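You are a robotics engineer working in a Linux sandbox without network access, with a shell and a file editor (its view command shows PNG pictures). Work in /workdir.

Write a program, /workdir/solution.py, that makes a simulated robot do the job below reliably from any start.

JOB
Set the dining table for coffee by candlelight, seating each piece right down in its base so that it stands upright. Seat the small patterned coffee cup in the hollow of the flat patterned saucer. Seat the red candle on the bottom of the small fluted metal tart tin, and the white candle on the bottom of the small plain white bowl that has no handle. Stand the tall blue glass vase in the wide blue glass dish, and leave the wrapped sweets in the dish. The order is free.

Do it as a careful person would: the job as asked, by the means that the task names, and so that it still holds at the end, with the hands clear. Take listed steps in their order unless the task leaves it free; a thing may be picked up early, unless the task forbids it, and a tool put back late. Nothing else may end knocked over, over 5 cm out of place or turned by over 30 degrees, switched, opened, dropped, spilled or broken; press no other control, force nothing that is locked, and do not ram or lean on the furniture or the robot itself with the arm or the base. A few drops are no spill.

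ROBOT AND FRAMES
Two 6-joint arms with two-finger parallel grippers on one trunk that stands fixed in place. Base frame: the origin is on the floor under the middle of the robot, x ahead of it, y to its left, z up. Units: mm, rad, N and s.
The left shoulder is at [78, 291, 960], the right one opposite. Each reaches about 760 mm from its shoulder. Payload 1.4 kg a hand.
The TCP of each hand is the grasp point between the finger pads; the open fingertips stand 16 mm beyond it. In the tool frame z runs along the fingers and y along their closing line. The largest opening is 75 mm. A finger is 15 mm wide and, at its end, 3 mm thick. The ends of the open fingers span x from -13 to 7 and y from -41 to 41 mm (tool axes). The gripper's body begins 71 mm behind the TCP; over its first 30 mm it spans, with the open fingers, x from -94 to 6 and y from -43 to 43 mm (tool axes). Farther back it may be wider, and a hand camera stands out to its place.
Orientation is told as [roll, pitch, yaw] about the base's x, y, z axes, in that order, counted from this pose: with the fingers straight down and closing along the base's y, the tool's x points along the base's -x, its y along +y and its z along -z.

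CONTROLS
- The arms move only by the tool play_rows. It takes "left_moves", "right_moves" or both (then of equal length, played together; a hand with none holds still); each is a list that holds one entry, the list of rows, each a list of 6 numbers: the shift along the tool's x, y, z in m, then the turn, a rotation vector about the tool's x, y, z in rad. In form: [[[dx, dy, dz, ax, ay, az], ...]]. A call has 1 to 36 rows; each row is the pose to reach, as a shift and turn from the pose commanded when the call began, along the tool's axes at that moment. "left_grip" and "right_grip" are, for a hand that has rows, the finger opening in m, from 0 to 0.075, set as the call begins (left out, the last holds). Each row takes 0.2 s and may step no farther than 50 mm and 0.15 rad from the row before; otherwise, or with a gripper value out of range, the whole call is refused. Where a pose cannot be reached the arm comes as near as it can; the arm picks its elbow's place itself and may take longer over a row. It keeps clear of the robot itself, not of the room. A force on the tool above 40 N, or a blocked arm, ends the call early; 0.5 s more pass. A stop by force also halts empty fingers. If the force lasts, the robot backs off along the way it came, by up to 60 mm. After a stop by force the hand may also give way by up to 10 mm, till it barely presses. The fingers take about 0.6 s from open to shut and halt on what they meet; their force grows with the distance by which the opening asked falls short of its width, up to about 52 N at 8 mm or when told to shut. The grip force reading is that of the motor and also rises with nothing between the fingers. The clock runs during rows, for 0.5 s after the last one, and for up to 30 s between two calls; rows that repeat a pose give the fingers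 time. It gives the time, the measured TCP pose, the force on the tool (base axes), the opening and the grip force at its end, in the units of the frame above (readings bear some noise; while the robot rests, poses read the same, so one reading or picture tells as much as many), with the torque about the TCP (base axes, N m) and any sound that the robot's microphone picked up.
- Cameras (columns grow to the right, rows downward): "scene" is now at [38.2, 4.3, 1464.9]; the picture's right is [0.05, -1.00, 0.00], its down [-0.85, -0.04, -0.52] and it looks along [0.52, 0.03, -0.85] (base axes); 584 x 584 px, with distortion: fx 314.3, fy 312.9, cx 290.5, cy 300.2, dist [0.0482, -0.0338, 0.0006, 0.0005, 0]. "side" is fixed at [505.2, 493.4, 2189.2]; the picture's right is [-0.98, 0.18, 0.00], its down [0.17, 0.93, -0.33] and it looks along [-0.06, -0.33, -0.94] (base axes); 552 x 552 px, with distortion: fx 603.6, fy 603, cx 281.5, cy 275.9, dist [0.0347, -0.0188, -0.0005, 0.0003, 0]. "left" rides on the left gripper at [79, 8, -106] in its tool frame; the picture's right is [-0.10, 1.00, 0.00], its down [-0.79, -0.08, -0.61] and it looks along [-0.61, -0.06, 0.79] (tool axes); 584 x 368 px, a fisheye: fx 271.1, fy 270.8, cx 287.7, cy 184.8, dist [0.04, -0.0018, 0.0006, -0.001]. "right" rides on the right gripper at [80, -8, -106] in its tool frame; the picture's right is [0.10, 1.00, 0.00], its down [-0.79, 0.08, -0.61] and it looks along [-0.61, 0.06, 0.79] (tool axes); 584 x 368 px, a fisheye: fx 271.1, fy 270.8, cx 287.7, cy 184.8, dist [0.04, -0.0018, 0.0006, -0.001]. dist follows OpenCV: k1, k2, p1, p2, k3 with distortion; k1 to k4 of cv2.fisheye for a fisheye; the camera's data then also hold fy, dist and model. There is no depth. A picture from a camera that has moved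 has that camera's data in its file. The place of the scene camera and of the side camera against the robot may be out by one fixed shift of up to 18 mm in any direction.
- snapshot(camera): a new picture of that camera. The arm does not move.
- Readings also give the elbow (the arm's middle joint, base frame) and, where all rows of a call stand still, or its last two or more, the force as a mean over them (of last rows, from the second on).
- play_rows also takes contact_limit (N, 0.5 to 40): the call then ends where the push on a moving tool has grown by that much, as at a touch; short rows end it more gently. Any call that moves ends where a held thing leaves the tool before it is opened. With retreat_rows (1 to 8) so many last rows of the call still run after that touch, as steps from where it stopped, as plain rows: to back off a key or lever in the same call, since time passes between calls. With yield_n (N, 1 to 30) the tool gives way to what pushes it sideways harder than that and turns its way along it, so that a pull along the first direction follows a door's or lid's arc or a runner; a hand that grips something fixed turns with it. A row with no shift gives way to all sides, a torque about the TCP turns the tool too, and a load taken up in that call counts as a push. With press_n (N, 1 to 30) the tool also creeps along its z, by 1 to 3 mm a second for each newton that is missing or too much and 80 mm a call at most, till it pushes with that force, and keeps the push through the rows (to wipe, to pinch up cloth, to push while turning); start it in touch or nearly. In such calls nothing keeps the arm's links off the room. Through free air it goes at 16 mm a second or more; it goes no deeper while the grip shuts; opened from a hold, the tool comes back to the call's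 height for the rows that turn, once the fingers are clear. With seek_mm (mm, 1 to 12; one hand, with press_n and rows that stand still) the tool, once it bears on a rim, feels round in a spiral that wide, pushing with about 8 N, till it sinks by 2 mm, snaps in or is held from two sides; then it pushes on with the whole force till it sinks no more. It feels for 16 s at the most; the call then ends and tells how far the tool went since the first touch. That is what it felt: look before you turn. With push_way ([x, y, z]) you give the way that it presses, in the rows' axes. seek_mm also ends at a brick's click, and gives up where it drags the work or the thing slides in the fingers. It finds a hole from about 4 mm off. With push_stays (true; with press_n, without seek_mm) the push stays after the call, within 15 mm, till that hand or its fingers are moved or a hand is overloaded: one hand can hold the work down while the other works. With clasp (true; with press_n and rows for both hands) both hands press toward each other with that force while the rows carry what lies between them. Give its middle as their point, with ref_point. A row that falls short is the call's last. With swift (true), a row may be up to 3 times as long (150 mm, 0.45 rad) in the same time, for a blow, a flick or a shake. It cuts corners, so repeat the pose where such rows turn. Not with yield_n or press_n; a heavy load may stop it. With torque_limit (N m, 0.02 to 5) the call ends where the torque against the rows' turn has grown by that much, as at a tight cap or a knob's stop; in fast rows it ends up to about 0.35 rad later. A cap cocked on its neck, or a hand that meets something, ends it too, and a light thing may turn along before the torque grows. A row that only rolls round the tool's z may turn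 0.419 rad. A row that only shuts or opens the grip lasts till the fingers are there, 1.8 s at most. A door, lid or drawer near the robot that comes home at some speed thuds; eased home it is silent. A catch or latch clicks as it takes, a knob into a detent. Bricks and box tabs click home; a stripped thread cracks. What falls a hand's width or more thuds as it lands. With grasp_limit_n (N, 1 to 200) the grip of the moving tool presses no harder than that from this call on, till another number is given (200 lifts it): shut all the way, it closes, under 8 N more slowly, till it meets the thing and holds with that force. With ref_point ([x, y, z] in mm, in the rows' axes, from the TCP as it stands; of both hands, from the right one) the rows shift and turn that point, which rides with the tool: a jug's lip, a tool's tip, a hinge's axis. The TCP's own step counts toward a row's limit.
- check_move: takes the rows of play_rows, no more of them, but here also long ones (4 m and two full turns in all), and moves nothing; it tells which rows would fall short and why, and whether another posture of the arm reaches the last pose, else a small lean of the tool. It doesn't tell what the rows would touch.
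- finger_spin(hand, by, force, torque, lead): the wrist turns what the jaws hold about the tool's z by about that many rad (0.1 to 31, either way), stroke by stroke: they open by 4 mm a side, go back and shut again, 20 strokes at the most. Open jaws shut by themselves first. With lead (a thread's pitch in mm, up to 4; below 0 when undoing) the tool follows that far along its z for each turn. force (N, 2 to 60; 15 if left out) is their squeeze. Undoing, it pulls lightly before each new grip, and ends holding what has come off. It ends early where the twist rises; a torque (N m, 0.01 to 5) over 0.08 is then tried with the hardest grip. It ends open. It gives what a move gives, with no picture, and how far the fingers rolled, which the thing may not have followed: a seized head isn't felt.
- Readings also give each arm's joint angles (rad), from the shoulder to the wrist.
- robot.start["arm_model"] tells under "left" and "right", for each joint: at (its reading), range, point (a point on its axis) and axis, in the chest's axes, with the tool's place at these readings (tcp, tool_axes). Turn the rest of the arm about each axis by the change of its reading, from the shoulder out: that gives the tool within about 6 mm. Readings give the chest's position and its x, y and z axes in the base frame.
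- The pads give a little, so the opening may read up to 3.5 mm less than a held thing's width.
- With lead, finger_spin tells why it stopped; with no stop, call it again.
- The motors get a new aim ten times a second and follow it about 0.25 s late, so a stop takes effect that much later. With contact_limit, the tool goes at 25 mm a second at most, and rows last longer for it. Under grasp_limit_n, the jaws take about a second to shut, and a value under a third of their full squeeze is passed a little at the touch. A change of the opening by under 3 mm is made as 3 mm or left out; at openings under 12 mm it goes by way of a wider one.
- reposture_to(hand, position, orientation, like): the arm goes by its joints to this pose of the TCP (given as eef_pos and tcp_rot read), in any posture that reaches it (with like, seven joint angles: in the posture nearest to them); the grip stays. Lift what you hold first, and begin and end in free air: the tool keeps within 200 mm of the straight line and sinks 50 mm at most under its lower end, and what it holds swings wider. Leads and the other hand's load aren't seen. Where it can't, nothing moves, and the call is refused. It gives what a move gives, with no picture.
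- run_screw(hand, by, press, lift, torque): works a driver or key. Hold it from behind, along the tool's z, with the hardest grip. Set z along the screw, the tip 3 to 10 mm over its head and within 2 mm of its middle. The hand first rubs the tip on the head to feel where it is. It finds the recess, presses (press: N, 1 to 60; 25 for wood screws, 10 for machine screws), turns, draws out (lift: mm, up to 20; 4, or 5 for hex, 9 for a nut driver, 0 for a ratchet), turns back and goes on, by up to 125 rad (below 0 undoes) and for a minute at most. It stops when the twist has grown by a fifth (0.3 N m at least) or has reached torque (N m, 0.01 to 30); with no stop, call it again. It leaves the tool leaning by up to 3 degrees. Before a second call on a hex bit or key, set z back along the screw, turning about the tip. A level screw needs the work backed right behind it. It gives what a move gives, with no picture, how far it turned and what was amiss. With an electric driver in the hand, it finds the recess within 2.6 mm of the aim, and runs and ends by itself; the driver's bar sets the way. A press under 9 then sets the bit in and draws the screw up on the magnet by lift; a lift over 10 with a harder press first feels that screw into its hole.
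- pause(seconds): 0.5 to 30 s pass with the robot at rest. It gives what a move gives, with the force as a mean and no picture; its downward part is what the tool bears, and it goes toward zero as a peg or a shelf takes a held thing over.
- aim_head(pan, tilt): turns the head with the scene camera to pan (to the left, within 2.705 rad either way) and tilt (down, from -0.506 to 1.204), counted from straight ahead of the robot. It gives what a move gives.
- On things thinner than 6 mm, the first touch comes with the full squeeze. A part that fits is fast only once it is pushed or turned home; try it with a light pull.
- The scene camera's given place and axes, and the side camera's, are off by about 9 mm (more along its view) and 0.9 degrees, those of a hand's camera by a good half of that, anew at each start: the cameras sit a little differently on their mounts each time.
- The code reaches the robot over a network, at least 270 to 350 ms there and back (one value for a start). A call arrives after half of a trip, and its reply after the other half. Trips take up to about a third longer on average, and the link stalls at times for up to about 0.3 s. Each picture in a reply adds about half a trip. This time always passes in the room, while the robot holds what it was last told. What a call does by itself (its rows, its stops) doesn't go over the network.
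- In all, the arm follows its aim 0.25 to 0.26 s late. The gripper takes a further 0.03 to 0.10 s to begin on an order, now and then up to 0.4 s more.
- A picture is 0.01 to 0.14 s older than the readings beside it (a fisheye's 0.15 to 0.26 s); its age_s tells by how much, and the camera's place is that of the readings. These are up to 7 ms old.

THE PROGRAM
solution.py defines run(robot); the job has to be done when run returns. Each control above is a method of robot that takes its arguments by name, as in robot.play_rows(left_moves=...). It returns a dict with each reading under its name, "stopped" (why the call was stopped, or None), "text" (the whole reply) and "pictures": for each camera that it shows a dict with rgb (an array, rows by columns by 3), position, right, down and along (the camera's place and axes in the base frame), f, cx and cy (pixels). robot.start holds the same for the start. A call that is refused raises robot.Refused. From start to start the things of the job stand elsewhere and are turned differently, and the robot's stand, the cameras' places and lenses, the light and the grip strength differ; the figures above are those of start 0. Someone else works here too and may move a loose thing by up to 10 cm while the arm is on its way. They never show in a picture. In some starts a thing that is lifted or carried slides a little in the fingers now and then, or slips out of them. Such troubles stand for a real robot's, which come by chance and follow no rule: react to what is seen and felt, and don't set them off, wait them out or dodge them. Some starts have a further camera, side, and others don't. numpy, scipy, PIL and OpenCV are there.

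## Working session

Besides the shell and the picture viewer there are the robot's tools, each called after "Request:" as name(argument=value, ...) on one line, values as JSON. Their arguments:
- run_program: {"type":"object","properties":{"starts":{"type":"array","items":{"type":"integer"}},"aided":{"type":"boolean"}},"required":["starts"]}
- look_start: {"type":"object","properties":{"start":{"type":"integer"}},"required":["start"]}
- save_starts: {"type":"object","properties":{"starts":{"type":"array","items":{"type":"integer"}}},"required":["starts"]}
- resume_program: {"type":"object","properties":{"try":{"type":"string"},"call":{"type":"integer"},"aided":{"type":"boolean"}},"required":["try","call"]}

Start 0 reads:
time_s: 0.0
left_eef_pos: [298.0, 150.9, 1026.9]
left_tcp_rot: [0.004, -0.004, -0.004]
left_contact_force: [-0.3, -0.3, 0.1]
left_wrist_torque: [0.01, -0.01, 0.02]
left_width: 75.0
left_grip_force: 0.0
left_joint angles: [0.489, 0.195, 0.0, 1.422, 1.522, 1.574, 0.485]
left_elbow: [123.0, 265.8, 1219.1]
right_eef_pos: [262.6, -459.9, 1024.9]
right_tcp_rot: [-0.012, 0.0, -0.003]
right_contact_force: [-0.2, 0.1, -0.3]
right_wrist_torque: [-0.02, 0.01, 0.02]
right_width: 75.0
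right_grip_force: 0.1
right_joint angles: [-0.569, 0.089, 0.0, 1.553, 1.492, 1.581, -0.567]
right_elbow: [97.0, -324.1, 1223.0]
chest position: [0.1, 0.0, 960.1]
chest axes: [[1.0, -0.0002, 0.0], [0.0002, 1.0, 0.0], [0.0, 0.0, 1.0]]
head pan, tilt: [0.051, 1.023]
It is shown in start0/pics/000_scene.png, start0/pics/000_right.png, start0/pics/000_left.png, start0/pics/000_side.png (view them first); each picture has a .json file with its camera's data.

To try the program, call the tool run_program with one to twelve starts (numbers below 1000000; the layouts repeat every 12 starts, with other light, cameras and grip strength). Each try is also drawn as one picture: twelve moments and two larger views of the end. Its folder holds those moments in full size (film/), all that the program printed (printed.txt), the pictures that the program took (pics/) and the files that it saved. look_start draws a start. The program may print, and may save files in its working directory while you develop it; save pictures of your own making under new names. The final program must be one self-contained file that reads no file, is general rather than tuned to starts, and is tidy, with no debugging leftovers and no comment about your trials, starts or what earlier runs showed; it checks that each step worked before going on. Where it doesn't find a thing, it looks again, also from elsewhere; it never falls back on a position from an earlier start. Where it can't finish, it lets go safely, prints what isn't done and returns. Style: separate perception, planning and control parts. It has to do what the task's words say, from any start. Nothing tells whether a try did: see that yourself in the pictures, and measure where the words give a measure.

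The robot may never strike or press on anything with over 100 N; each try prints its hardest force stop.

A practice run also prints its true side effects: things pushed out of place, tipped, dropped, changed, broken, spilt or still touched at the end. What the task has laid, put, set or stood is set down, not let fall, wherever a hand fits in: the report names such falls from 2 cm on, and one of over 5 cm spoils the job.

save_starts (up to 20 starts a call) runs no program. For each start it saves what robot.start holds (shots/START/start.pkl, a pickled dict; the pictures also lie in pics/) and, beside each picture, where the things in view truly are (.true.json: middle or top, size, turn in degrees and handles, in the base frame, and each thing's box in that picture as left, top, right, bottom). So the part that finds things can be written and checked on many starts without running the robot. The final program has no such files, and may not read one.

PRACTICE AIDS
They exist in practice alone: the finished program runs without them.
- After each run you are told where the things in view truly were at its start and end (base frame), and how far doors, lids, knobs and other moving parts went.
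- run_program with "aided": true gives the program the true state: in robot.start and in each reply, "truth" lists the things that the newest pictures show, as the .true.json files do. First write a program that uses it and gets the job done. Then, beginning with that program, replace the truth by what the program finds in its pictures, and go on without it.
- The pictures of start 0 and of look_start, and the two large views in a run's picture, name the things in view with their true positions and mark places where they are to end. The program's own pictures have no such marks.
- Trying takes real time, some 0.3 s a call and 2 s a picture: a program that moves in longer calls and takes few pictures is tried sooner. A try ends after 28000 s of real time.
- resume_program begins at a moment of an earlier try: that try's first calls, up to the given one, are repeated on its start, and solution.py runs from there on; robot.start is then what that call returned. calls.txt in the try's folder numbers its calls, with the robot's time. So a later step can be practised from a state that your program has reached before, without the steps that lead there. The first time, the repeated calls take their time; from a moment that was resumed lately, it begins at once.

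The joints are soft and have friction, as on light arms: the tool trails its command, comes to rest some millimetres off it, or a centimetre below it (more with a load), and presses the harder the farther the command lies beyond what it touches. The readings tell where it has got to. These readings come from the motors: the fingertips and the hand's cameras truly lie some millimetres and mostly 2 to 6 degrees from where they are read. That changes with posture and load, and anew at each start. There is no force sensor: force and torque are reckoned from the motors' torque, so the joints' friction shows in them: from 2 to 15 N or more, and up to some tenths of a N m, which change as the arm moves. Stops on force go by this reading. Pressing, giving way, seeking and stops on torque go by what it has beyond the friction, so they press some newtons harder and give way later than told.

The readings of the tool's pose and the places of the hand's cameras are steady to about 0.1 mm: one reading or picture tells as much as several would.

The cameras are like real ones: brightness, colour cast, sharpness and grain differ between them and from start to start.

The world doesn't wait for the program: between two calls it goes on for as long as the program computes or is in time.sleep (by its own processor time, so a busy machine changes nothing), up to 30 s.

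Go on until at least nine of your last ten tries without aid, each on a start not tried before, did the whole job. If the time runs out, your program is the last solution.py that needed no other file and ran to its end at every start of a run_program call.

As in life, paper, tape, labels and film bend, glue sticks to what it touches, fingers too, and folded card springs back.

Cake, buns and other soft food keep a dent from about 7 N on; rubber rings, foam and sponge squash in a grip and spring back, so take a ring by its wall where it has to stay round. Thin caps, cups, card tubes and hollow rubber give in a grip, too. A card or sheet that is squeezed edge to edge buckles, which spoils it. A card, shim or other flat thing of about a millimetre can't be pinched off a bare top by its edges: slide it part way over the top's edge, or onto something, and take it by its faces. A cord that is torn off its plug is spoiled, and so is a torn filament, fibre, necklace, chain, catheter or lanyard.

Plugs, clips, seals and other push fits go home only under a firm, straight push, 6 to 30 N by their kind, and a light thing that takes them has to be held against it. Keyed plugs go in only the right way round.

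```bash
cd /workdir; ls -laR . | head -50; for f in start0/pics/*.json; do echo $f; cat $f; echo; done; nproc; free -g; python3 -V; pip list 2>/dev/null
```

```text
.:
total 16
drwxr-xr-x  4 agent agent 4096 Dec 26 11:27 .
drwxr-xr-x 22 root  root  4096 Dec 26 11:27 ..
drwxr-xr-x  2 agent agent 4096 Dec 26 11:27 pics
drwxr-xr-x  3 agent agent 4096 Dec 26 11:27 start0

./pics:
total 8
drwxr-xr-x 2 agent agent 4096 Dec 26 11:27 .
drwxr-xr-x 4 agent agent 4096 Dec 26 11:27 ..

./start0:
total 12
drwxr-xr-x 3 agent agent 4096 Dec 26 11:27 .
drwxr-xr-x 4 agent agent 4096 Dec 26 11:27 ..
drwxr-xr-x 2 agent agent 4096 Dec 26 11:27 pics

./start0/pics:
total 1516
drwxr-xr-x 2 agent agent   4096 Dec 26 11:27 .
drwxr-xr-x 3 agent agent   4096 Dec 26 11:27 ..
-rw-r--r-- 1 agent agent    270 Jan  1  1970 000_left.json
-rw-r--r-- 1 agent agent 357281 Jan  1  1970 000_left.png
-rw-r--r-- 1 agent agent    272 Jan  1  1970 000_right.json
-rw-r--r-- 1 agent agent 302520 Jan  1  1970 000_right.png
-rw-r--r-- 1 agent agent    271 Jan  1  1970 000_scene.json
-rw-r--r-- 1 agent agent 457308 Jan  1  1970 000_scene.png
-rw-r--r-- 1 agent agent    273 Jan  1  1970 000_side.json
-rw-r--r-- 1 agent agent 401982 Jan  1  1970 000_side.png
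start0/pics/000_left.json
{"position": [218.6, 158.1, 1132.5], "right": [0.1024, 0.9947, 0.0025], "down": [0.7844, -0.0823, 0.6148], "along": [0.6118, -0.061, -0.7887], "f": 271.1, "cx": 287.7, "cy": 184.8, "fy": 270.8, "dist": [0.04, -0.0018, 0.0006, -0.001], "model": "fisheye", "age_s": 0.186}
start0/pics/000_right.json
{"position": [182.5, -466.3, 1131.0], "right": [-0.0932, 0.9955, -0.0134], "down": [0.7863, 0.0818, 0.6123], "along": [0.6107, 0.0465, -0.7905], "f": 271.1, "cx": 287.7, "cy": 184.8, "fy": 270.8, "dist": [0.04, -0.0018, 0.0006, -0.001], "model": "fisheye", "age_s": 0.201}
start0/pics/000_scene.json
{"position": [38.2, 4.3, 1464.9], "right": [0.0508, -0.9987, 0.0], "down": [-0.8522, -0.0433, -0.5214], "along": [0.5208, 0.0265, -0.8533], "f": 314.3, "cx": 290.5, "cy": 300.2, "fy": 312.9, "dist": [0.0482, -0.0338, 0.0006, 0.0005, 0], "model": "radial", "age_s": 0.086}
start0/pics/000_side.json
{"position": [505.2, 493.4, 2189.2], "right": [-0.9834, 0.1812, 0.0], "down": [0.1708, 0.927, -0.334], "along": [-0.0605, -0.3285, -0.9426], "f": 603.6, "cx": 281.5, "cy": 275.9, "fy": 603.0, "dist": [0.0347, -0.0188, -0.0005, 0.0003, 0], "model": "radial", "age_s": 0.099}
2
               total        used        free      shared  buff/cache   available
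Mem:               3           0           3           0           0           3
Swap:              0           0           0
Python 3.13.15
```

View /workdir/start0/pics/000_scene.png

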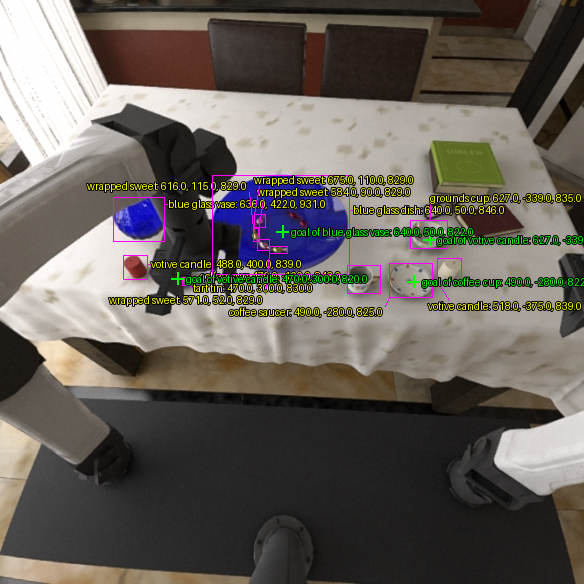

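View /workdir/start0/pics/000_side.png

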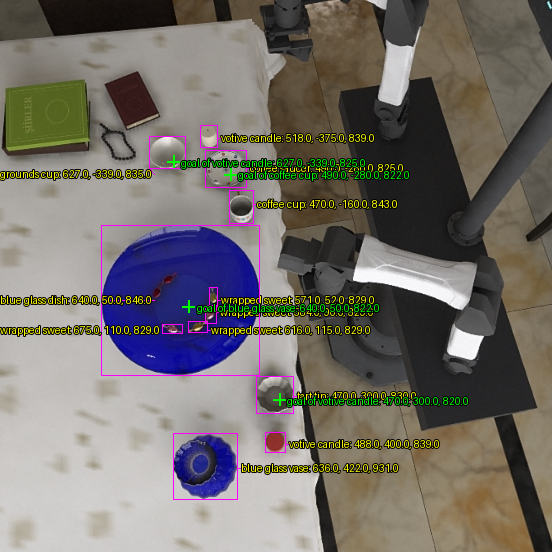

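View /workdir/start0/pics/000_left.png

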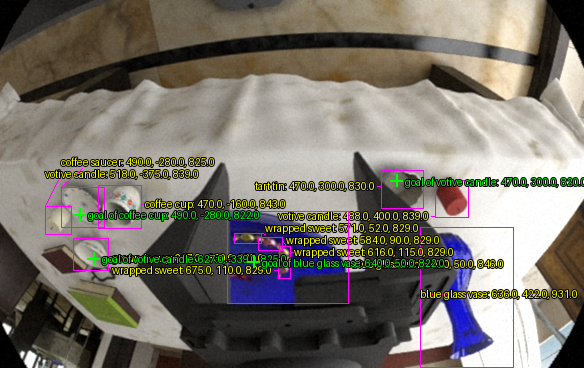

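View /workdir/start0/pics/000_right.png

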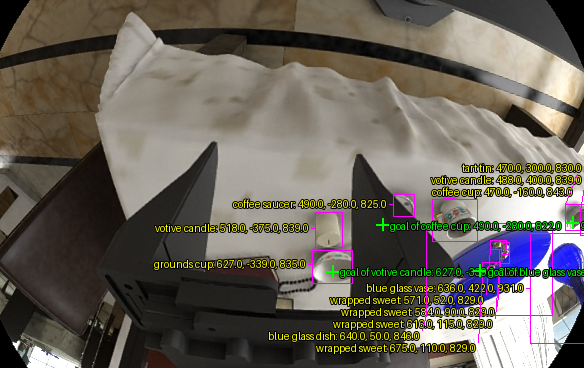

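Request:
save_starts(starts=[0,1,2,3,4,5,6,7,8,9,10,11,12,13,14,15,16,17,18,19])

```text
shots/0: start.pkl, pics/000_scene.true.json, pics/000_right.true.json, pics/000_left.true.json, pics/000_side.true.json
shots/1: start.pkl, pics/000_scene.true.json, pics/000_right.true.json, pics/000_left.true.json, pics/000_side.true.json
shots/2: start.pkl, pics/000_scene.true.json, pics/000_right.true.json, pics/000_left.true.json, pics/000_side.true.json
shots/3: start.pkl, pics/000_scene.true.json, pics/000_right.true.json, pics/000_left.true.json, pics/000_side.true.json
shots/4: start.pkl, pics/000_scene.true.json, pics/000_right.true.json, pics/000_left.true.json, pics/000_side.true.json
shots/5: start.pkl, pics/000_scene.true.json, pics/000_right.true.json, pics/000_left.true.json, pics/000_side.true.json
shots/6: start.pkl, pics/000_scene.true.json, pics/000_right.true.json, pics/000_left.true.json, pics/000_side.true.json
shots/7: start.pkl, pics/000_scene.true.json, pics/000_right.true.json, pics/000_left.true.json, pics/000_side.true.json
shots/8: start.pkl, pics/000_scene.true.json, pics/000_right.true.json, pics/000_left.true.json, pics/000_side.true.json
shots/9: start.pkl, pics/000_scene.true.json, pics/000_right.true.json, pics/000_left.true.json, pics/000_side.true.json
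shots/10: start.pkl, pics/000_scene.true.json, pics/000_right.true.json, pics/000_left.true.json, pics/000_side.true.json
shots/11: start.pkl, pics/000_scene.true.json, pics/000_right.true.json, pics/000_left.true.json, pics/000_side.true.json
shots/12: start.pkl, pics/000_scene.true.json, pics/000_right.true.json, pics/000_left.true.json, pics/000_side.true.json
shots/13: start.pkl, pics/000_scene.true.json, pics/000_right.true.json, pics/000_left.true.json, pics/000_side.true.json
shots/14: start.pkl, pics/000_scene.true.json, pics/000_right.true.json, pics/000_left.true.json, pics/000_side.true.json
shots/15: start.pkl, pics/000_scene.true.json, pics/000_right.true.json, pics/000_left.true.json, pics/000_side.true.json
shots/16: start.pkl, pics/000_scene.true.json, pics/000_right.true.json, pics/000_left.true.json, pics/000_side.true.json
shots/17: start.pkl, pics/000_scene.true.json, pics/000_right.true.json, pics/000_left.true.json, pics/000_side.true.json
shots/18: start.pkl, pics/000_scene.true.json, pics/000_right.true.json, pics/000_left.true.json, pics/000_side.true.json
shots/19: start.pkl, pics/000_scene.true.json, pics/000_right.true.json, pics/000_left.true.json, pics/000_side.true.json
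```

```bash
cd /workdir; ls -R shots | head -40; python3 -c "
import numpy, scipy, cv2, PIL; print(numpy.__version__, scipy.__version__, cv2.__version__, PIL.__version__)
import importlib
for m in ['matplotlib','sklearn','torch','skimage','numba']:
    try: importlib.import_module(m); print(m,'ok')
    except Exception as e: print(m,'no')
"; which gcc g++ cc; df -h /workdir
```

```text
shots:
0
1
10
11
12
13
14
15
16
17
18
19
2
3
4
5
6
7
8
9

shots/0:
pics
start.pkl

shots/0/pics:
000_left.json
000_left.png
000_left.true.json
000_right.json
000_right.png
000_right.true.json
000_scene.json
000_scene.png
000_scene.true.json
000_side.json
000_side.png
000_side.true.json

2.3.5 1.16.1 4.12.0 12.3.0
matplotlib no
sklearn no
torch no
skimage no
numba no
Filesystem      Size  Used Avail Use% Mounted on
/dev/vda        252G  1.4G   80G   2% /which: no gcc in (/usr/local/sbin:/usr/local/bin:/usr/sbin:/usr/bin:/sbin:/bin)
which: no g++ in (/usr/local/sbin:/usr/local/bin:/usr/sbin:/usr/bin:/sbin:/bin)
which: no cc in (/usr/local/sbin:/usr/local/bin:/usr/sbin:/usr/bin:/sbin:/bin)
```

```bash
cd /workdir; cat shots/0/pics/000_scene.true.json; echo; cat shots/0/pics/000_side.true.json | head -c 3000; echo; python3 -c "
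import pickle, numpy as np
d=pickle.load(open('shots/0/start.pkl','rb'))
for k,v in d.items():
    if k=='pictures':
        for c,p in v.items(): print(c,{a:(b.shape if hasattr(b,'shape') and b.ndim>1 else b) for a,b in p.items()})
    else: print(k,repr(v))
"
```

```text
{"time_s": 0.0, "things": [{"name": "votive candle", "centre": [518.0, -375.0, 839.0], "size": [40.0, 40.0, 45.0], "yaw": 74.0, "tilt": 0, "foot_top_z": [816.0, 861.0], "box": [437, 258, 461, 281]}, {"name": "grounds cup", "top": [627.0, -339.0, 825.0], "size": [41.0, 41.0], "yaw": 157.0}, {"name": "coffee cup", "centre": [470.0, -160.0, 843.0], "size": [78.0, 58.0, 54.0], "yaw": -90.0, "tilt": 0, "foot_top_z": [816.0, 870.0], "box": [347, 265, 380, 293]}, {"name": "coffee saucer", "top": [490.0, -280.0, 822.0], "size": [56.0, 56.0], "yaw": -90.0}, {"name": "votive candle", "centre": [488.0, 400.0, 839.0], "size": [40.0, 40.0, 45.0], "yaw": 100.0, "tilt": 0, "foot_top_z": [816.0, 861.0], "box": [123, 255, 147, 279]}, {"name": "tart tin", "top": [470.0, 300.0, 820.0], "size": [37.0, 37.0], "yaw": -90.0}, {"name": "blue glass vase", "centre": [636.0, 422.0, 931.0], "size": [128.0, 122.0, 229.0], "yaw": 76.0, "tilt": 0, "foot_top_z": [816.0, 1046.0], "box": [113, 197, 164, 241]}, {"name": "blue dish", "top": [640.0, 50.0, 822.0], "size": [142.0, 142.0], "yaw": -90.0}, {"name": "tart tin", "centre": [470.0, 300.0, 830.0], "size": [80.0, 80.0, 27.0], "yaw": -90.0, "tilt": 0, "foot_top_z": [816.0, 843.0], "box": [182, 277, 189, 285]}, {"name": "wrapped sweet", "centre": [571.0, 52.0, 829.0], "size": [34.0, 16.0, 13.0], "yaw": -92.0, "tilt": 0, "foot_top_z": [822.0, 835.0], "box": [269, 246, 287, 253]}, {"name": "coffee saucer", "centre": [490.0, -280.0, 825.0], "size": [104.0, 104.0, 17.0], "yaw": -90.0, "tilt":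 0, "foot_top_z": [816.0, 833.0], "box": [389, 263, 432, 297]}, {"name": "wrapped sweet", "centre": [584.0, 90.0, 829.0], "size": [34.0, 16.0, 13.0], "yaw": -126.0, "tilt": 0, "foot_top_z": [822.0, 835.0], "box": [257, 239, 269, 250]}, {"name": "wrapped sweet", "centre": [616.0, 115.0, 829.0], "size": [34.0, 16.0, 13.0], "yaw": -160.0, "tilt": 0, "foot_top_z": [822.0, 835.0], "box": [253, 228, 259, 241]}, {"name": "blue glass dish", "centre": [640.0, 50.0, 846.0], "size": [356.0, 356.0, 60.0], "yaw": -90.0, "tilt": 0, "foot_top_z": [816.0, 876.0], "box": [212, 175, 349, 274]}, {"name": "wrapped sweet", "centre": [675.0, 110.0, 829.0], "size": [34.0, 16.0, 13.0], "yaw": 150.0, "tilt": 0, "foot_top_z": [822.0, 835.0], "box": [254, 214, 265, 227]}, {"name": "grounds cup", "centre": [627.0, -339.0, 835.0], "size": [90.0, 86.0, 37.0], "yaw": 157.0, "tilt": 0, "foot_top_z": [816.0, 853.0], "box": [410, 220, 447, 248]}]}
{"time_s": 0.0, "things": [{"name": "votive candle", "centre": [518.0, -375.0, 839.0], "size": [40.0, 40.0, 45.0], "yaw": 74.0, "tilt": 0, "foot_top_z": [816.0, 861.0], "box": [200, 125, 217, 147]}, {"name": "grounds cup", "top": [627.0, -339.0, 825.0], "size": [41.0, 41.0], "yaw": 157.0}, {"name": "coffee cup", "centre": [470.0, -160.0, 843.0], "size": [78.0, 58.0, 54.0], "yaw": -90.0, "tilt": 0, "foot_top_z": [816.0, 870.0], "box": [229, 190, 253, 223]}, {"name": "coffee saucer", "top": [490.0, -280.0, 822.0], "size": [56.0, 56.0], "yaw": -90.0}, {"name": "votive candle", "centre": [488.0, 400.0, 839.0], "size": [40.0, 40.0, 45.0], "yaw": 100.0, "tilt": 0, "foot_top_z": [816.0, 861.0], "box": [265, 432, 285, 452]}, {"name": "tart tin", "top": [470.0, 300.0, 820.0], "size": [37.0, 37.0], "yaw": -90.0}, {"name": "blue glass vase", "centre": [636.0, 422.0, 931.0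], "size": [128.0, 122.0, 229.0], "yaw": 76.0, "tilt": 0, "foot_top_z": [816.0, 1046.0], "box": [173, 433, 237, 499]}, {"name": "blue dish", "top": [640.0, 50.0, 822.0], "size": [142.0, 142.0], "yaw": -90.0}, {"name": "tart tin", "centre": [470.0, 300.0, 830.0], "size": [80.0, 80.0, 27.0], "yaw": -90.0, "tilt": 0, "foot_top_z": [816.0, 843.0], "box": [256, 376, 293, 413]}, {"name": "wrapped sweet", "centre": [571.0, 52.0, 829.0], "size": [34.0, 16.0, 13.0], "yaw": -92.0, "tilt": 0, "foot_top_z": [822.0, 835.0], "box": [209, 287, 217, 308]}, {"name": "coffee saucer", "centre": [490.0, -280.0, 825.0], "size": [104.0, 104.0, 17.0], "yaw": -90.0, "tilt": 0, "foot_top_z": [816.0, 833.0], "box": [205, 150, 246, 187]}, {"name": "wrapped sweet", "centre": [584.0, 90.0, 829.0], "size": [34.0, 16.0, 13.0], "yaw": -126.0, "tilt": 0, "foot_top_z": [822.0, 835.0], "box": [205, 305, 216, 323]}, {"name": "wrapped sweet", "centre": [616.0, 115.0, 829.0], "size": [34.0, 16.0, 13.0], "yaw": -160.0, "tilt": 0, "foot_top_z": [822.0, 835.0], "box": [188, 321, 207, 332]}, {"name": "blue glass dish", "centre": [640.0, 50.0, 846.0], "size": [356.0, 356.0, 60.0], "yaw": -90.0, "tilt": 0, "foot_top_z": [816.0, 876.0], "box": [101, 225, 259, 375]}, {"name": "wrapped sweet", "centre": [675.0, 110.0, 829.0], "size": [34.0, 16.0, 13.0], "yaw": 150.0, "tilt": 0, "foot_top_z": [822.0, 835.0], "box": [162, 324, 182, 333]}, {"name": "grounds cup", "centre": [627.0, -339.0, 835.0], "size": [90.0, 86.0, 37.0], "yaw": 157.0, "tilt": 0, "foot_top_z": [816.0, 853.0], "box": [149, 136, 185, 168]}]}
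stopped None
text 'time_s: 0.0\nleft_eef_pos: [298.0, 150.9, 1026.9]\nleft_tcp_rot: [0.004, -0.004, -0.004]\nleft_contact_force: [-0.3, -0.3, 0.1]\nleft_wrist_torque: [0.01, -0.01, 0.02]\nleft_width: 75.0\nleft_grip_force: 0.0\nleft_joint angles: [0.489, 0.195, 0.0, 1.422, 1.522, 1.574, 0.485]\nleft_elbow: [123.0, 265.8, 1219.1]\nright_eef_pos: [262.6, -459.9, 1024.9]\nright_tcp_rot: [-0.012, 0.0, -0.003]\nright_contact_force: [-0.2, 0.1, -0.3]\nright_wrist_torque: [-0.02, 0.01, 0.02]\nright_width: 75.0\nright_grip_force: 0.1\nright_joint angles: [-0.569, 0.089, 0.0, 1.553, 1.492, 1.581, -0.567]\nright_elbow: [97.0, -324.1, 1223.0]\nchest position: [0.1, 0.0, 960.1]\nchest axes: [[1.0, -0.0002, 0.0], [0.0002, 1.0, 0.0], [0.0, 0.0, 1.0]]\nhead pan, tilt: [0.051, 1.023]'
time_s 0.0
left_eef_pos [298.0, 150.9, 1026.9]
left_tcp_rot [0.004, -0.004, -0.004]
left_contact_force [-0.3, -0.3, 0.1]
left_wrist_torque [0.01, -0.01, 0.02]
left_width 75.0
left_grip_force 0.0
left_joint angles [0.489, 0.195, 0.0, 1.422, 1.522, 1.574, 0.485]
left_elbow [123.0, 265.8, 1219.1]
right_eef_pos [262.6, -459.9, 1024.9]
right_tcp_rot [-0.012, 0.0, -0.003]
right_contact_force [-0.2, 0.1, -0.3]
right_wrist_torque [-0.02, 0.01, 0.02]
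right_width 75.0
right_grip_force 0.1
right_joint angles [-0.569, 0.089, 0.0, 1.553, 1.492, 1.581, -0.567]
right_elbow [97.0, -324.1, 1223.0]
chest position [0.1, 0.0, 960.1]
chest axes [[1.0, -0.0002, 0.0], [0.0002, 1.0, 0.0], [0.0, 0.0, 1.0]]
head pan, tilt [0.051, 1.023]
scene {'position': array([  38.2,    4.3, 1464.9]), 'right': array([ 0.0508, -0.9987,  0.    ]), 'down': array([-0.8522, -0.0433, -0.5214]), 'along': array([ 0.5208,  0.0265, -0.8533]), 'f': 314.3, 'cx': 290.5, 'cy': 300.2, 'fy': 312.9, 'dist': array([ 0.0482, -0.0338,  0.0006,  0.0005,  0.    ]), 'model': 'radial', 'age_s': 0.086, 'rgb': (584, 584, 3)}
right {'position': array([ 182.5, -466.3, 1131. ]), 'right': array([-0.0932,  0.9955, -0.0134]), 'down': array([0.7863, 0.0818, 0.6123]), 'along': array([ 0.6107,  0.0465, -0.7905]), 'f': 271.1, 'cx': 287.7, 'cy': 184.8, 'fy': 270.8, 'dist': array([ 0.04  , -0.0018,  0.0006, -0.001 ]), 'model': 'fisheye', 'age_s': 0.201, 'rgb': (368, 584, 3)}
left {'position': array([ 218.6,  158.1, 1132.5]), 'right': array([0.1024, 0.9947, 0.0025]), 'down': array([ 0.7844, -0.0823,  0.6148]), 'along': array([ 0.6118, -0.061 , -0.7887]), 'f': 271.1, 'cx': 287.7, 'cy': 184.8, 'fy': 270.8, 'dist': array([ 0.04  , -0.0018,  0.0006, -0.001 ]), 'model': 'fisheye', 'age_s': 0.186, 'rgb': (368, 584, 3)}
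side {'position': array([ 505.2,  493.4, 2189.2]), 'right': array([-0.9834,  0.1812,  0.    ]), 'down': array([ 0.1708,  0.927 , -0.334 ]), 'along': array([-0.0605, -0.3285, -0.9426]), 'f': 603.6, 'cx': 281.5, 'cy': 275.9, 'fy': 603.0, 'dist': array([ 0.0347, -0.0188, -0.0005,  0.0003,  0.    ]), 'model': 'radial', 'age_s': 0.099, 'rgb': (552, 552, 3)}
arm_model {'left': {'at': [0.48939, 0.19583, 0.0, 1.42262, 1.5221, 1.57446, 0.48573], 'range': [[-2.58309, 3.01942], [-1.53589, 2.05949], [0.0, 0.0], [0.03491, 3.05433], [-1.53589, 1.53589], [0.03491, 3.10669], [-2.05949, 2.05949]], 'point': [[60.0, 300.0, -40.9], [77.6, 290.6, 0.0], [77.6, 290.6, 0.0], [123.0, 266.4, 259.0], [341.5, 150.0, 307.3], [376.4, 131.5, 233.3], [341.7, 150.1, 198.0]], 'axis': [[0.0, 0.0, -1.0], [0.4701, 0.8826, 0.0], [0.0, 0.0, 0.0], [0.4701, 0.8826, 0.0], [0.4701, 0.8826, 0.0], [0.8826, -0.4701, 0.0012], [-0.0028, -0.0027, 1.0]], 'slides': [False, False, False, False, False, False, False], 'tcp': [298.0, 150.6, 66.8], 'tool_axes': [[-1.0, 0.0037, -0.0028], [0.0037, 1.0, 0.0027], [0.0028, 0.0027, -1.0]]}, 'right': {'at': [-0.56985, 0.08954, 0.0, 1.55282, 1.49156, 1.58109, -0.56706], 'range': [[-2.58309, 3.01942], [-1.53589, 2.05949], [0.0, 0.0], [0.03491, 3.05433], [-1.53589, 1.53589], [0.03491, 3.10669], [-2.05949, 2.05949]], 'point': [[60.0, -300.0, -40.9], [76.9, -310.8, 0.0], [76.9, -310.8, 0.0], [96.7, -323.5, 262.9], [306.1, -457.6, 305.3], [339.8, -479.3, 231.6], [306.6, -458.4, 196.0]], 'axis': [[0.0, 0.0, 1.0], [0.5394, 0.842, 0.0], [0.0, 0.0, 0.0], [0.5394, 0.842, 0.0], [0.5394, 0.842, 0.0], [-0.842, 0.5394, -0.0076], [0.0008, -0.0128, -0.9999]], 'slides': [False, False, False, False, False, False, False], 'tcp': [262.7, -460.0, 64.9], 'tool_axes': [[-1.0, 0.0027, -0.0008], [0.0027, 0.9999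, -0.0128], [0.0008, -0.0128, -0.9999]]}}
```

```bash
cd /workdir; mkdir -p dev view; cat > dev/lay.py <<'E'
import json,glob,pickle,os
for s in range(20):
    th={}
    for f in glob.glob(f'shots/{s}/pics/*.true.json'):
        for t in json.load(open(f))['things']:
            key=(t['name'],tuple(t.get('centre',t.get('top'))))
            th[key]=t
    d=pickle.load(open(f'shots/{s}/start.pkl','rb'))
    print('==',s,list(d['pictures']),d['left_eef_pos'],d['right_eef_pos'],d['chest position'],d['head pan, tilt'], d['pictures']['scene']['position'], d['pictures']['scene']['f'])
    for k in sorted(th):
        t=th[k]
        if 'sweet' in k[0]: continue
        if 'centre' in t: print('   ',t['name'],t['centre'],t['size'],t['yaw'],t['foot_top_z'])
        elif s<2: print('   top',t)
    print('    sweets',[k[1] for k in th if 'sweet' in k[0]])
E
python3 dev/lay.py
python3 - <<'E'
from PIL import Image
for k in range(2):
    W=Image.new('RGB',(584*3,584*2))
    for i in range(6):
        W.paste(Image.open(f'/workdir/shots/{k*6+i}/pics/000_scene.png'),((i%3)*584,(i//3)*584))
    W.save(f'/workdir/view/scenes{k}.png')
E
```

```text
== 0 ['scene', 'right', 'left', 'side'] [298.0, 150.9, 1026.9] [262.6, -459.9, 1024.9] [0.1, 0.0, 960.1] [0.051, 1.023] [  38.2    4.3 1464.9] 314.3
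   top {'name': 'blue dish', 'top': [640.0, 50.0, 822.0], 'size': [142.0, 142.0], 'yaw': -90.0}
    blue glass dish [640.0, 50.0, 846.0] [356.0, 356.0, 60.0] -90.0 [816.0, 876.0]
    blue glass vase [636.0, 422.0, 931.0] [128.0, 122.0, 229.0] 76.0 [816.0, 1046.0]
    coffee cup [470.0, -160.0, 843.0] [78.0, 58.0, 54.0] -90.0 [816.0, 870.0]
   top {'name': 'coffee saucer', 'top': [490.0, -280.0, 822.0], 'size': [56.0, 56.0], 'yaw': -90.0}
    coffee saucer [490.0, -280.0, 825.0] [104.0, 104.0, 17.0] -90.0 [816.0, 833.0]
   top {'name': 'grounds cup', 'top': [627.0, -339.0, 825.0], 'size': [41.0, 41.0], 'yaw': 157.0}
    grounds cup [627.0, -339.0, 835.0] [90.0, 86.0, 37.0] 157.0 [816.0, 853.0]
   top {'name': 'tart tin', 'top': [470.0, 300.0, 820.0], 'size': [37.0, 37.0], 'yaw': -90.0}
    tart tin [470.0, 300.0, 830.0] [80.0, 80.0, 27.0] -90.0 [816.0, 843.0]
    votive candle [488.0, 400.0, 839.0] [40.0, 40.0, 45.0] 100.0 [816.0, 861.0]
    votive candle [518.0, -375.0, 839.0] [40.0, 40.0, 45.0] 74.0 [816.0, 861.0]
    sweets [(571.0, 52.0, 829.0), (584.0, 90.0, 829.0), (616.0, 115.0, 829.0), (675.0, 110.0, 829.0)]
== 1 ['scene', 'right', 'left', 'side'] [248.5, 109.6, 1027.1] [257.1, -466.1, 1024.4] [-0.2, -0.0, 960.1] [-0.052, 1.004] [  39.9   -4.4 1466.7] 293.6
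   top {'name': 'blue dish', 'top': [640.0, 50.0, 822.0], 'size': [142.0, 142.0], 'yaw': -90.0}
    blue glass dish [640.0, 50.0, 846.0] [356.0, 356.0, 60.0] -90.0 [816.0, 876.0]
    blue glass vase [681.0, 333.0, 931.0] [128.0, 122.0, 229.0] 148.0 [816.0, 1046.0]
    coffee cup [483.0, -234.0, 843.0] [78.0, 58.0, 54.0] 124.0 [816.0, 870.0]
   top {'name': 'coffee saucer', 'top': [522.0, -368.0, 822.0], 'size': [56.0, 56.0], 'yaw': -79.0}
    coffee saucer [522.0, -368.0, 825.0] [104.0, 104.0, 17.0] -79.0 [816.0, 833.0]
   top {'name': 'grounds cup', 'top': [646.0, -195.0, 825.0], 'size': [41.0, 41.0], 'yaw': 169.0}
   top {'name': 'tart tin', 'top': [531.0, 334.0, 820.0], 'size': [37.0, 37.0], 'yaw': 78.0}
    tart tin [531.0, 334.0, 830.0] [80.0, 80.0, 27.0] 78.0 [816.0, 843.0]
    votive candle [420.0, -479.0, 839.0] [40.0, 40.0, 45.0] -171.0 [816.0, 861.0]
    votive candle [577.0, 460.0, 839.0] [40.0, 40.0, 45.0] -27.0 [816.0, 861.0]
    sweets [(571.0, 52.0, 829.0), (584.0, 90.0, 829.0), (616.0, 115.0, 829.0)]
== 2 ['scene', 'right', 'left', 'side'] [247.1, 115.4, 1026.6] [273.2, -454.3, 1026.0] [0.1, -0.0, 960.0] [0.066, 0.997] [  40.4    5.8 1467.1] 292.2
    blue glass vase [612.0, 498.0, 931.0] [128.0, 122.0, 229.0] 50.0 [816.0, 1046.0]
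    coffee cup [459.0, -129.0, 843.0] [78.0, 58.0, 54.0] 2.0 [816.0, 870.0]
    coffee saucer [456.0, -283.0, 825.0] [104.0, 104.0, 17.0] 96.0 [816.0, 833.0]
    grounds cup [622.0, -275.0, 835.0] [90.0, 86.0, 37.0] 88.0 [816.0, 853.0]
    tart tin [536.0, 344.0, 830.0] [80.0, 80.0, 27.0] 96.0 [816.0, 843.0]
    votive candle [465.0, 460.0, 839.0] [40.0, 40.0, 45.0] -31.0 [816.0, 861.0]
    votive candle [543.0, -413.0, 839.0] [40.0, 40.0, 45.0] -41.0 [816.0, 861.0]
    sweets []
== 3 ['scene', 'right', 'left', 'side'] [262.9, 70.1, 1025.9] [232.9, -489.7, 1026.3] [0.0, -0.2, 960.1] [-0.044, 0.759] [  58.6   -4.6 1490. ] 292.1
    blue glass vase [691.0, 270.0, 931.0] [128.0, 122.0, 229.0] 61.0 [816.0, 1046.0]
    coffee cup [485.0, -276.0, 843.0] [78.0, 58.0, 54.0] 4.0 [816.0, 870.0]
    coffee saucer [423.0, -403.0, 825.0] [104.0, 104.0, 17.0] -85.0 [816.0, 833.0]
    tart tin [495.0, 218.0, 830.0] [80.0, 80.0, 27.0] 58.0 [816.0, 843.0]
    votive candle [486.0, 419.0, 839.0] [40.0, 40.0, 45.0] 127.0 [816.0, 861.0]
    votive candle [501.0, -536.0, 839.0] [40.0, 40.0, 45.0] 66.0 [816.0, 861.0]
    sweets []
== 4 ['scene', 'right', 'left', 'side'] [294.2, 160.8, 1026.6] [359.3, -497.8, 886.2] [0.1, 0.1, 960.0] [0.099, 0.864] [  50.9    9.7 1479.4] 290.8
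    blue glass vase [636.0, 512.0, 931.0] [128.0, 122.0, 229.0] -43.0 [816.0, 1046.0]
    book [700.0, -475.0, 826.0] [95.0, 145.0, 19.0] -164.0 [816.0, 835.0]
    coffee cup [441.0, -11.0, 843.0] [78.0, 58.0, 54.0] 170.0 [816.0, 870.0]
    coffee saucer [506.0, -237.0, 825.0] [104.0, 104.0, 17.0] -94.0 [816.0, 833.0]
    prayer beads [752.0, -360.0, 821.0] [132.0, 62.0, 13.0] -70.0 [814.0, 827.0]
    tart tin [463.0, 326.0, 830.0] [80.0, 80.0, 27.0] -6.0 [816.0, 843.0]
    votive candle [505.0, 509.0, 839.0] [40.0, 40.0, 45.0] -112.0 [816.0, 861.0]
    votive candle [549.0, -409.0, 839.0] [40.0, 40.0, 45.0] -94.0 [816.0, 861.0]
    sweets [(664.0, 136.0, 829.0), (684.0, 171.0, 829.0)]
== 5 ['scene', 'right', 'left', 'side'] [303.9, 299.0, 1026.3] [238.6, -495.3, 1025.6] [-0.1, 0.2, 960.0] [-0.007, 0.759] [ 5.8800e+01 -7.0000e-01  1.4899e+03] 290.7
    blue glass vase [689.0, 229.0, 931.0] [128.0, 122.0, 229.0] -153.0 [816.0, 1046.0]
    coffee cup [467.0, -277.0, 843.0] [78.0, 58.0, 54.0] 11.0 [816.0, 870.0]
    coffee saucer [484.0, -395.0, 825.0] [104.0, 104.0, 17.0] 177.0 [816.0, 833.0]
    tart tin [491.0, 208.0, 830.0] [80.0, 80.0, 27.0] 92.0 [816.0, 843.0]
    votive candle [482.0, 389.0, 839.0] [40.0, 40.0, 45.0] -22.0 [816.0, 861.0]
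    votive candle [595.0, -465.0, 839.0] [40.0, 40.0, 45.0] -177.0 [816.0, 861.0]
    sweets []
== 6 ['scene', 'right', 'left', 'side'] [259.4, 87.6, 1027.4] [259.7, -464.0, 1024.5] [-0.0, -0.1, 960.0] [-0.035, 0.895] [  48.9   -3.3 1476.3] 292.9
    blue glass dish [640.0, 50.0, 846.0] [356.0, 356.0, 60.0] -90.0 [816.0, 876.0]
    blue glass vase [723.0, 318.0, 931.0] [128.0, 122.0, 229.0] -166.0 [816.0, 1046.0]
    coffee cup [470.0, -160.0, 843.0] [78.0, 58.0, 54.0] -90.0 [816.0, 870.0]
    coffee saucer [540.0, -331.0, 825.0] [104.0, 104.0, 17.0] -79.0 [816.0, 833.0]
    tart tin [506.0, 361.0, 830.0] [80.0, 80.0, 27.0] -115.0 [816.0, 843.0]
    votive candle [474.0, -526.0, 839.0] [40.0, 40.0, 45.0] -148.0 [816.0, 861.0]
    votive candle [583.0, 487.0, 839.0] [40.0, 40.0, 45.0] -55.0 [816.0, 861.0]
    sweets [(571.0, 52.0, 829.0), (584.0, 90.0, 829.0), (616.0, 115.0, 829.0)]
== 7 ['scene', 'right', 'left', 'side'] [256.1, 97.4, 1027.1] [264.1, -459.3, 1024.1] [0.0, 0.1, 960.0] [-0.037, 0.794] [  56.5   -3.9 1486.4] 296.7
    blue glass dish [640.0, 50.0, 846.0] [356.0, 356.0, 60.0] -90.0 [816.0, 876.0]
    blue glass vase [657.0, 398.0, 931.0] [128.0, 122.0, 229.0] 142.0 [816.0, 1046.0]
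    coffee cup [470.0, -160.0, 843.0] [78.0, 58.0, 54.0] -90.0 [816.0, 870.0]
    coffee saucer [457.0, -304.0, 825.0] [104.0, 104.0, 17.0] -125.0 [816.0, 833.0]
    tart tin [470.0, 300.0, 830.0] [80.0, 80.0, 27.0] -90.0 [816.0, 843.0]
    votive candle [488.0, 385.0, 839.0] [40.0, 40.0, 45.0] 1.0 [816.0, 861.0]
    votive candle [538.0, -423.0, 839.0] [40.0, 40.0, 45.0] -6.0 [816.0, 861.0]
    sweets [(571.0, 52.0, 829.0), (584.0, 90.0, 829.0), (616.0, 115.0, 829.0)]
== 8 ['scene', 'right', 'left', 'side'] [248.5, 112.5, 1027.0] [255.8, -474.6, 1025.7] [0.0, 0.1, 960.2] [0.042, 0.969] [  42.9    3.7 1469.6] 289.8
    blue glass vase [735.0, 389.0, 931.0] [128.0, 122.0, 229.0] 72.0 [816.0, 1046.0]
    coffee cup [558.0, -229.0, 843.0] [78.0, 58.0, 54.0] 177.0 [816.0, 870.0]
    coffee saucer [513.0, -339.0, 825.0] [104.0, 104.0, 17.0] 87.0 [816.0, 833.0]
    tart tin [509.0, 283.0, 830.0] [80.0, 80.0, 27.0] -85.0 [816.0, 843.0]
    votive candle [581.0, -442.0, 839.0] [40.0, 40.0, 45.0] 15.0 [816.0, 861.0]
    votive candle [590.0, 445.0, 839.0] [40.0, 40.0, 45.0] 63.0 [816.0, 861.0]
    sweets [(621.0, 2.0, 829.0), (634.0, 40.0, 829.0)]
== 9 ['scene', 'right', 'left', 'side'] [299.4, 151.5, 1026.5] [257.5, -465.7, 1025.8] [-0.0, 0.1, 959.8] [-0.033, 0.75] [  59.3   -3.5 1490.9] 303.8
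    blue glass dish [640.0, 50.0, 846.0] [356.0, 356.0, 60.0] -90.0 [816.0, 876.0]
    blue glass vase [626.0, 378.0, 931.0] [128.0, 122.0, 229.0] -55.0 [816.0, 1046.0]
    coffee cup [494.0, -180.0, 843.0] [78.0, 58.0, 54.0] -7.0 [816.0, 870.0]
    coffee saucer [592.0, -304.0, 825.0] [104.0, 104.0, 17.0] 91.0 [816.0, 833.0]
    tart tin [459.0, 314.0, 830.0] [80.0, 80.0, 27.0] 177.0 [816.0, 843.0]
    votive candle [492.0, 391.0, 839.0] [40.0, 40.0, 45.0] 9.0 [816.0, 861.0]
    votive candle [501.0, -493.0, 839.0] [40.0, 40.0, 45.0] -130.0 [816.0, 861.0]
    sweets [(571.0, 52.0, 829.0), (584.0, 91.0, 829.0), (616.0, 115.0, 829.0), (674.0, 110.0, 829.0), (669.0, -13.0, 829.0)]
== 10 ['scene', 'right', 'left', 'side'] [257.8, 88.2, 1027.4] [260.8, -463.2, 1023.4] [-0.1, 0.0, 959.9] [-0.021, 0.86] [  51.7   -2.  1479.6] 301.2
    blue glass dish [640.0, 50.0, 846.0] [356.0, 356.0, 60.0] -90.0 [816.0, 876.0]
    blue glass vase [633.0, 380.0, 931.0] [128.0, 122.0, 229.0] 32.0 [816.0, 1046.0]
    coffee cup [470.0, -160.0, 843.0] [78.0, 58.0, 54.0] -90.0 [816.0, 870.0]
    coffee saucer [439.0, -285.0, 825.0] [104.0, 104.0, 17.0] -123.0 [816.0, 833.0]
    tart tin [480.0, 293.0, 830.0] [80.0, 80.0, 27.0] 70.0 [816.0, 843.0]
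    votive candle [477.0, 386.0, 839.0] [40.0, 40.0, 45.0] -46.0 [816.0, 861.0]
    votive candle [566.0, -474.0, 839.0] [40.0, 40.0, 45.0] 109.0 [816.0, 861.0]
    sweets [(571.0, 52.0, 829.0), (584.0, 91.0, 829.0), (616.0, 115.0, 829.0)]
== 11 ['scene', 'right', 'left', 'side'] [257.2, 90.2, 1027.0] [263.0, -458.5, 1024.7] [0.2, -0.2, 960.0] [-0.068, 1.021] [  38.2   -5.8 1465.1] 305.4
    blue glass dish [640.0, 50.0, 846.0] [356.0, 356.0, 60.0] -90.0 [816.0, 876.0]
    blue glass vase [664.0, 427.0, 931.0] [128.0, 122.0, 229.0] -78.0 [816.0, 1046.0]
    coffee cup [470.0, -160.0, 843.0] [78.0, 58.0, 54.0] -90.0 [816.0, 870.0]
    coffee saucer [446.0, -285.0, 825.0] [104.0, 104.0, 17.0] 86.0 [816.0, 833.0]
    tart tin [473.0, 325.0, 830.0] [80.0, 80.0, 27.0] -6.0 [816.0, 843.0]
    votive candle [411.0, -499.0, 839.0] [40.0, 40.0, 45.0] 121.0 [816.0, 861.0]
    votive candle [502.0, 423.0, 839.0] [40.0, 40.0, 45.0] 129.0 [816.0, 861.0]
    sweets [(571.0, 52.0, 829.0), (584.0, 90.0, 829.0), (616.0, 115.0, 829.0)]
== 12 ['scene', 'right', 'left', 'side'] [253.6, 102.4, 1026.5] [300.3, -153.5, 1029.9] [-0.1, -0.1, 959.9] [-0.038, 0.702] [  62.3   -4.2 1496.1] 291.8
    blue glass dish [640.0, 50.0, 846.0] [356.0, 356.0, 60.0] -90.0 [816.0, 876.0]
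    blue glass vase [636.0, 422.0, 931.0] [128.0, 122.0, 229.0] 76.0 [816.0, 1046.0]
    coffee cup [470.0, -160.0, 843.0] [78.0, 58.0, 54.0] -90.0 [816.0, 870.0]
    coffee saucer [490.0, -280.0, 825.0] [104.0, 104.0, 17.0] -90.0 [816.0, 833.0]
    grounds cup [627.0, -339.0, 835.0] [90.0, 86.0, 37.0] 157.0 [816.0, 853.0]
    tart tin [470.0, 300.0, 830.0] [80.0, 80.0, 27.0] -90.0 [816.0, 843.0]
    votive candle [488.0, 400.0, 839.0] [40.0, 40.0, 45.0] 100.0 [816.0, 861.0]
    votive candle [518.0, -375.0, 839.0] [40.0, 40.0, 45.0] 74.0 [816.0, 861.0]
    sweets [(571.0, 52.0, 829.0), (584.0, 90.0, 829.0), (616.0, 115.0, 829.0), (669.0, -13.0, 829.0)]
== 13 ['scene', 'right', 'left', 'side'] [257.4, 87.6, 1027.4] [257.2, -465.9, 1024.3] [0.1, 0.0, 959.9] [-0.052, 0.908] [  47.9   -5.  1475.2] 290.4
    blue glass dish [640.0, 50.0, 846.0] [356.0, 356.0, 60.0] -90.0 [816.0, 876.0]
    blue glass vase [681.0, 333.0, 931.0] [128.0, 122.0, 229.0] 148.0 [816.0, 1046.0]
    coffee cup [483.0, -234.0, 843.0] [78.0, 58.0, 54.0] 124.0 [816.0, 870.0]
    coffee saucer [522.0, -368.0, 825.0] [104.0, 104.0, 17.0] -79.0 [816.0, 833.0]
    tart tin [531.0, 334.0, 830.0] [80.0, 80.0, 27.0] 78.0 [816.0, 843.0]
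    votive candle [420.0, -479.0, 839.0] [40.0, 40.0, 45.0] -171.0 [816.0, 861.0]
    votive candle [577.0, 460.0, 839.0] [40.0, 40.0, 45.0] -27.0 [816.0, 861.0]
    sweets [(571.0, 52.0, 829.0), (584.0, 90.0, 829.0), (616.0, 115.0, 829.0)]
== 14 ['scene', 'right', 'left', 'side'] [254.1, 98.8, 1026.6] [270.9, -450.0, 1024.8] [-0.1, 0.1, 960.1] [0.052, 0.869] [  51.     5.1 1478.9] 296.0
    blue glass vase [612.0, 498.0, 931.0] [128.0, 122.0, 229.0] 50.0 [816.0, 1046.0]
    coffee cup [459.0, -129.0, 843.0] [78.0, 58.0, 54.0] 2.0 [816.0, 870.0]
    coffee saucer [456.0, -283.0, 825.0] [104.0, 104.0, 17.0] 96.0 [816.0, 833.0]
    grounds cup [622.0, -275.0, 835.0] [90.0, 86.0, 37.0] 88.0 [816.0, 853.0]
    tart tin [536.0, 344.0, 830.0] [80.0, 80.0, 27.0] 96.0 [816.0, 843.0]
    votive candle [465.0, 460.0, 839.0] [40.0, 40.0, 45.0] -31.0 [816.0, 861.0]
    votive candle [543.0, -413.0, 839.0] [40.0, 40.0, 45.0] -41.0 [816.0, 861.0]
    sweets []
== 15 ['scene', 'right', 'left', 'side'] [305.9, 300.5, 1026.8] [232.9, -489.3, 1026.2] [-0.1, 0.1, 960.0] [-0.08, 0.703] [  61.9   -8.8 1496. ] 291.2
    blue glass vase [691.0, 270.0, 931.0] [128.0, 122.0, 229.0] 61.0 [816.0, 1046.0]
    coffee cup [485.0, -276.0, 843.0] [78.0, 58.0, 54.0] 4.0 [816.0, 870.0]
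    coffee saucer [423.0, -403.0, 825.0] [104.0, 104.0, 17.0] -85.0 [816.0, 833.0]
    tart tin [495.0, 218.0, 830.0] [80.0, 80.0, 27.0] 58.0 [816.0, 843.0]
    votive candle [486.0, 419.0, 839.0] [40.0, 40.0, 45.0] 127.0 [816.0, 861.0]
    votive candle [501.0, -536.0, 839.0] [40.0, 40.0, 45.0] 66.0 [816.0, 861.0]
    sweets []
== 16 ['scene', 'right', 'left', 'side'] [316.9, 237.5, 1026.3] [284.1, -434.7, 1024.1] [0.1, -0.1, 960.0] [0.086, 1.023] [  38.     7.2 1465. ] 289.9
    blue glass vase [636.0, 512.0, 931.0] [128.0, 122.0, 229.0] -43.0 [816.0, 1046.0]
    coffee cup [441.0, -11.0, 843.0] [78.0, 58.0, 54.0] 170.0 [816.0, 870.0]
    coffee saucer [506.0, -237.0, 825.0] [104.0, 104.0, 17.0] -94.0 [816.0, 833.0]
    tart tin [463.0, 326.0, 830.0] [80.0, 80.0, 27.0] -6.0 [816.0, 843.0]
    votive candle [505.0, 509.0, 839.0] [40.0, 40.0, 45.0] -112.0 [816.0, 861.0]
    votive candle [549.0, -409.0, 839.0] [40.0, 40.0, 45.0] -94.0 [816.0, 861.0]
    sweets [(664.0, 136.0, 829.0), (684.0, 171.0, 829.0)]
== 17 ['scene', 'right', 'left', 'side'] [258.0, 85.9, 1026.9] [237.1, -490.3, 1025.0] [-0.0, 0.1, 960.1] [0.019, 0.843] [  53.     2.  1481.4] 292.3
    blue glass dish [640.0, -50.0, 846.0] [356.0, 356.0, 60.0] -90.0 [816.0, 876.0]
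    blue glass vase [689.0, 229.0, 931.0] [128.0, 122.0, 229.0] -153.0 [816.0, 1046.0]
    coffee cup [467.0, -277.0, 843.0] [78.0, 58.0, 54.0] 11.0 [816.0, 870.0]
    coffee saucer [484.0, -395.0, 825.0] [104.0, 104.0, 17.0] 177.0 [816.0, 833.0]
    tart tin [491.0, 208.0, 830.0] [80.0, 80.0, 27.0] 92.0 [816.0, 843.0]
    votive candle [482.0, 389.0, 839.0] [40.0, 40.0, 45.0] -22.0 [816.0, 861.0]
    votive candle [595.0, -465.0, 839.0] [40.0, 40.0, 45.0] -177.0 [816.0, 861.0]
    sweets [(571.0, -48.0, 829.0), (584.0, -10.0, 829.0), (616.0, 15.0, 829.0)]
== 18 ['scene', 'right', 'left', 'side'] [254.3, 97.5, 1027.2] [259.4, -463.7, 1024.2] [0.2, 0.1, 959.9] [-0.072, 1.033] [  37.1   -6.  1464. ] 291.3
    blue glass dish [640.0, 50.0, 846.0] [356.0, 356.0, 60.0] -90.0 [816.0, 876.0]
    blue glass vase [723.0, 318.0, 931.0] [128.0, 122.0, 229.0] -166.0 [816.0, 1046.0]
    coffee cup [470.0, -160.0, 843.0] [78.0, 58.0, 54.0] -90.0 [816.0, 870.0]
    coffee saucer [540.0, -331.0, 825.0] [104.0, 104.0, 17.0] -79.0 [816.0, 833.0]
    tart tin [506.0, 361.0, 830.0] [80.0, 80.0, 27.0] -115.0 [816.0, 843.0]
    votive candle [474.0, -526.0, 839.0] [40.0, 40.0, 45.0] -148.0 [816.0, 861.0]
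    votive candle [583.0, 487.0, 839.0] [40.0, 40.0, 45.0] -55.0 [816.0, 861.0]
    sweets [(571.0, 52.0, 829.0), (584.0, 90.0, 829.0), (616.0, 115.0, 829.0)]
== 19 ['scene', 'right', 'left', 'side'] [255.9, 92.3, 1027.1] [266.5, -462.8, 1024.9] [-0.1, -0.1, 960.0] [-0.023, 0.834] [  53.6   -2.3 1482.4] 307.8
    blue glass dish [640.0, 50.0, 846.0] [356.0, 356.0, 60.0] -90.0 [816.0, 876.0]
    blue glass vase [657.0, 398.0, 931.0] [128.0, 122.0, 229.0] 142.0 [816.0, 1046.0]
    coffee cup [470.0, -160.0, 843.0] [78.0, 58.0, 54.0] -90.0 [816.0, 870.0]
    coffee saucer [457.0, -304.0, 825.0] [104.0, 104.0, 17.0] -125.0 [816.0, 833.0]
    tart tin [470.0, 300.0, 830.0] [80.0, 80.0, 27.0] -90.0 [816.0, 843.0]
    votive candle [488.0, 385.0, 839.0] [40.0, 40.0, 45.0] 1.0 [816.0, 861.0]
    votive candle [538.0, -423.0, 839.0] [40.0, 40.0, 45.0] -6.0 [816.0, 861.0]
    sweets [(571.0, 52.0, 829.0), (584.0, 90.0, 829.0), (616.0, 115.0, 829.0)]
```

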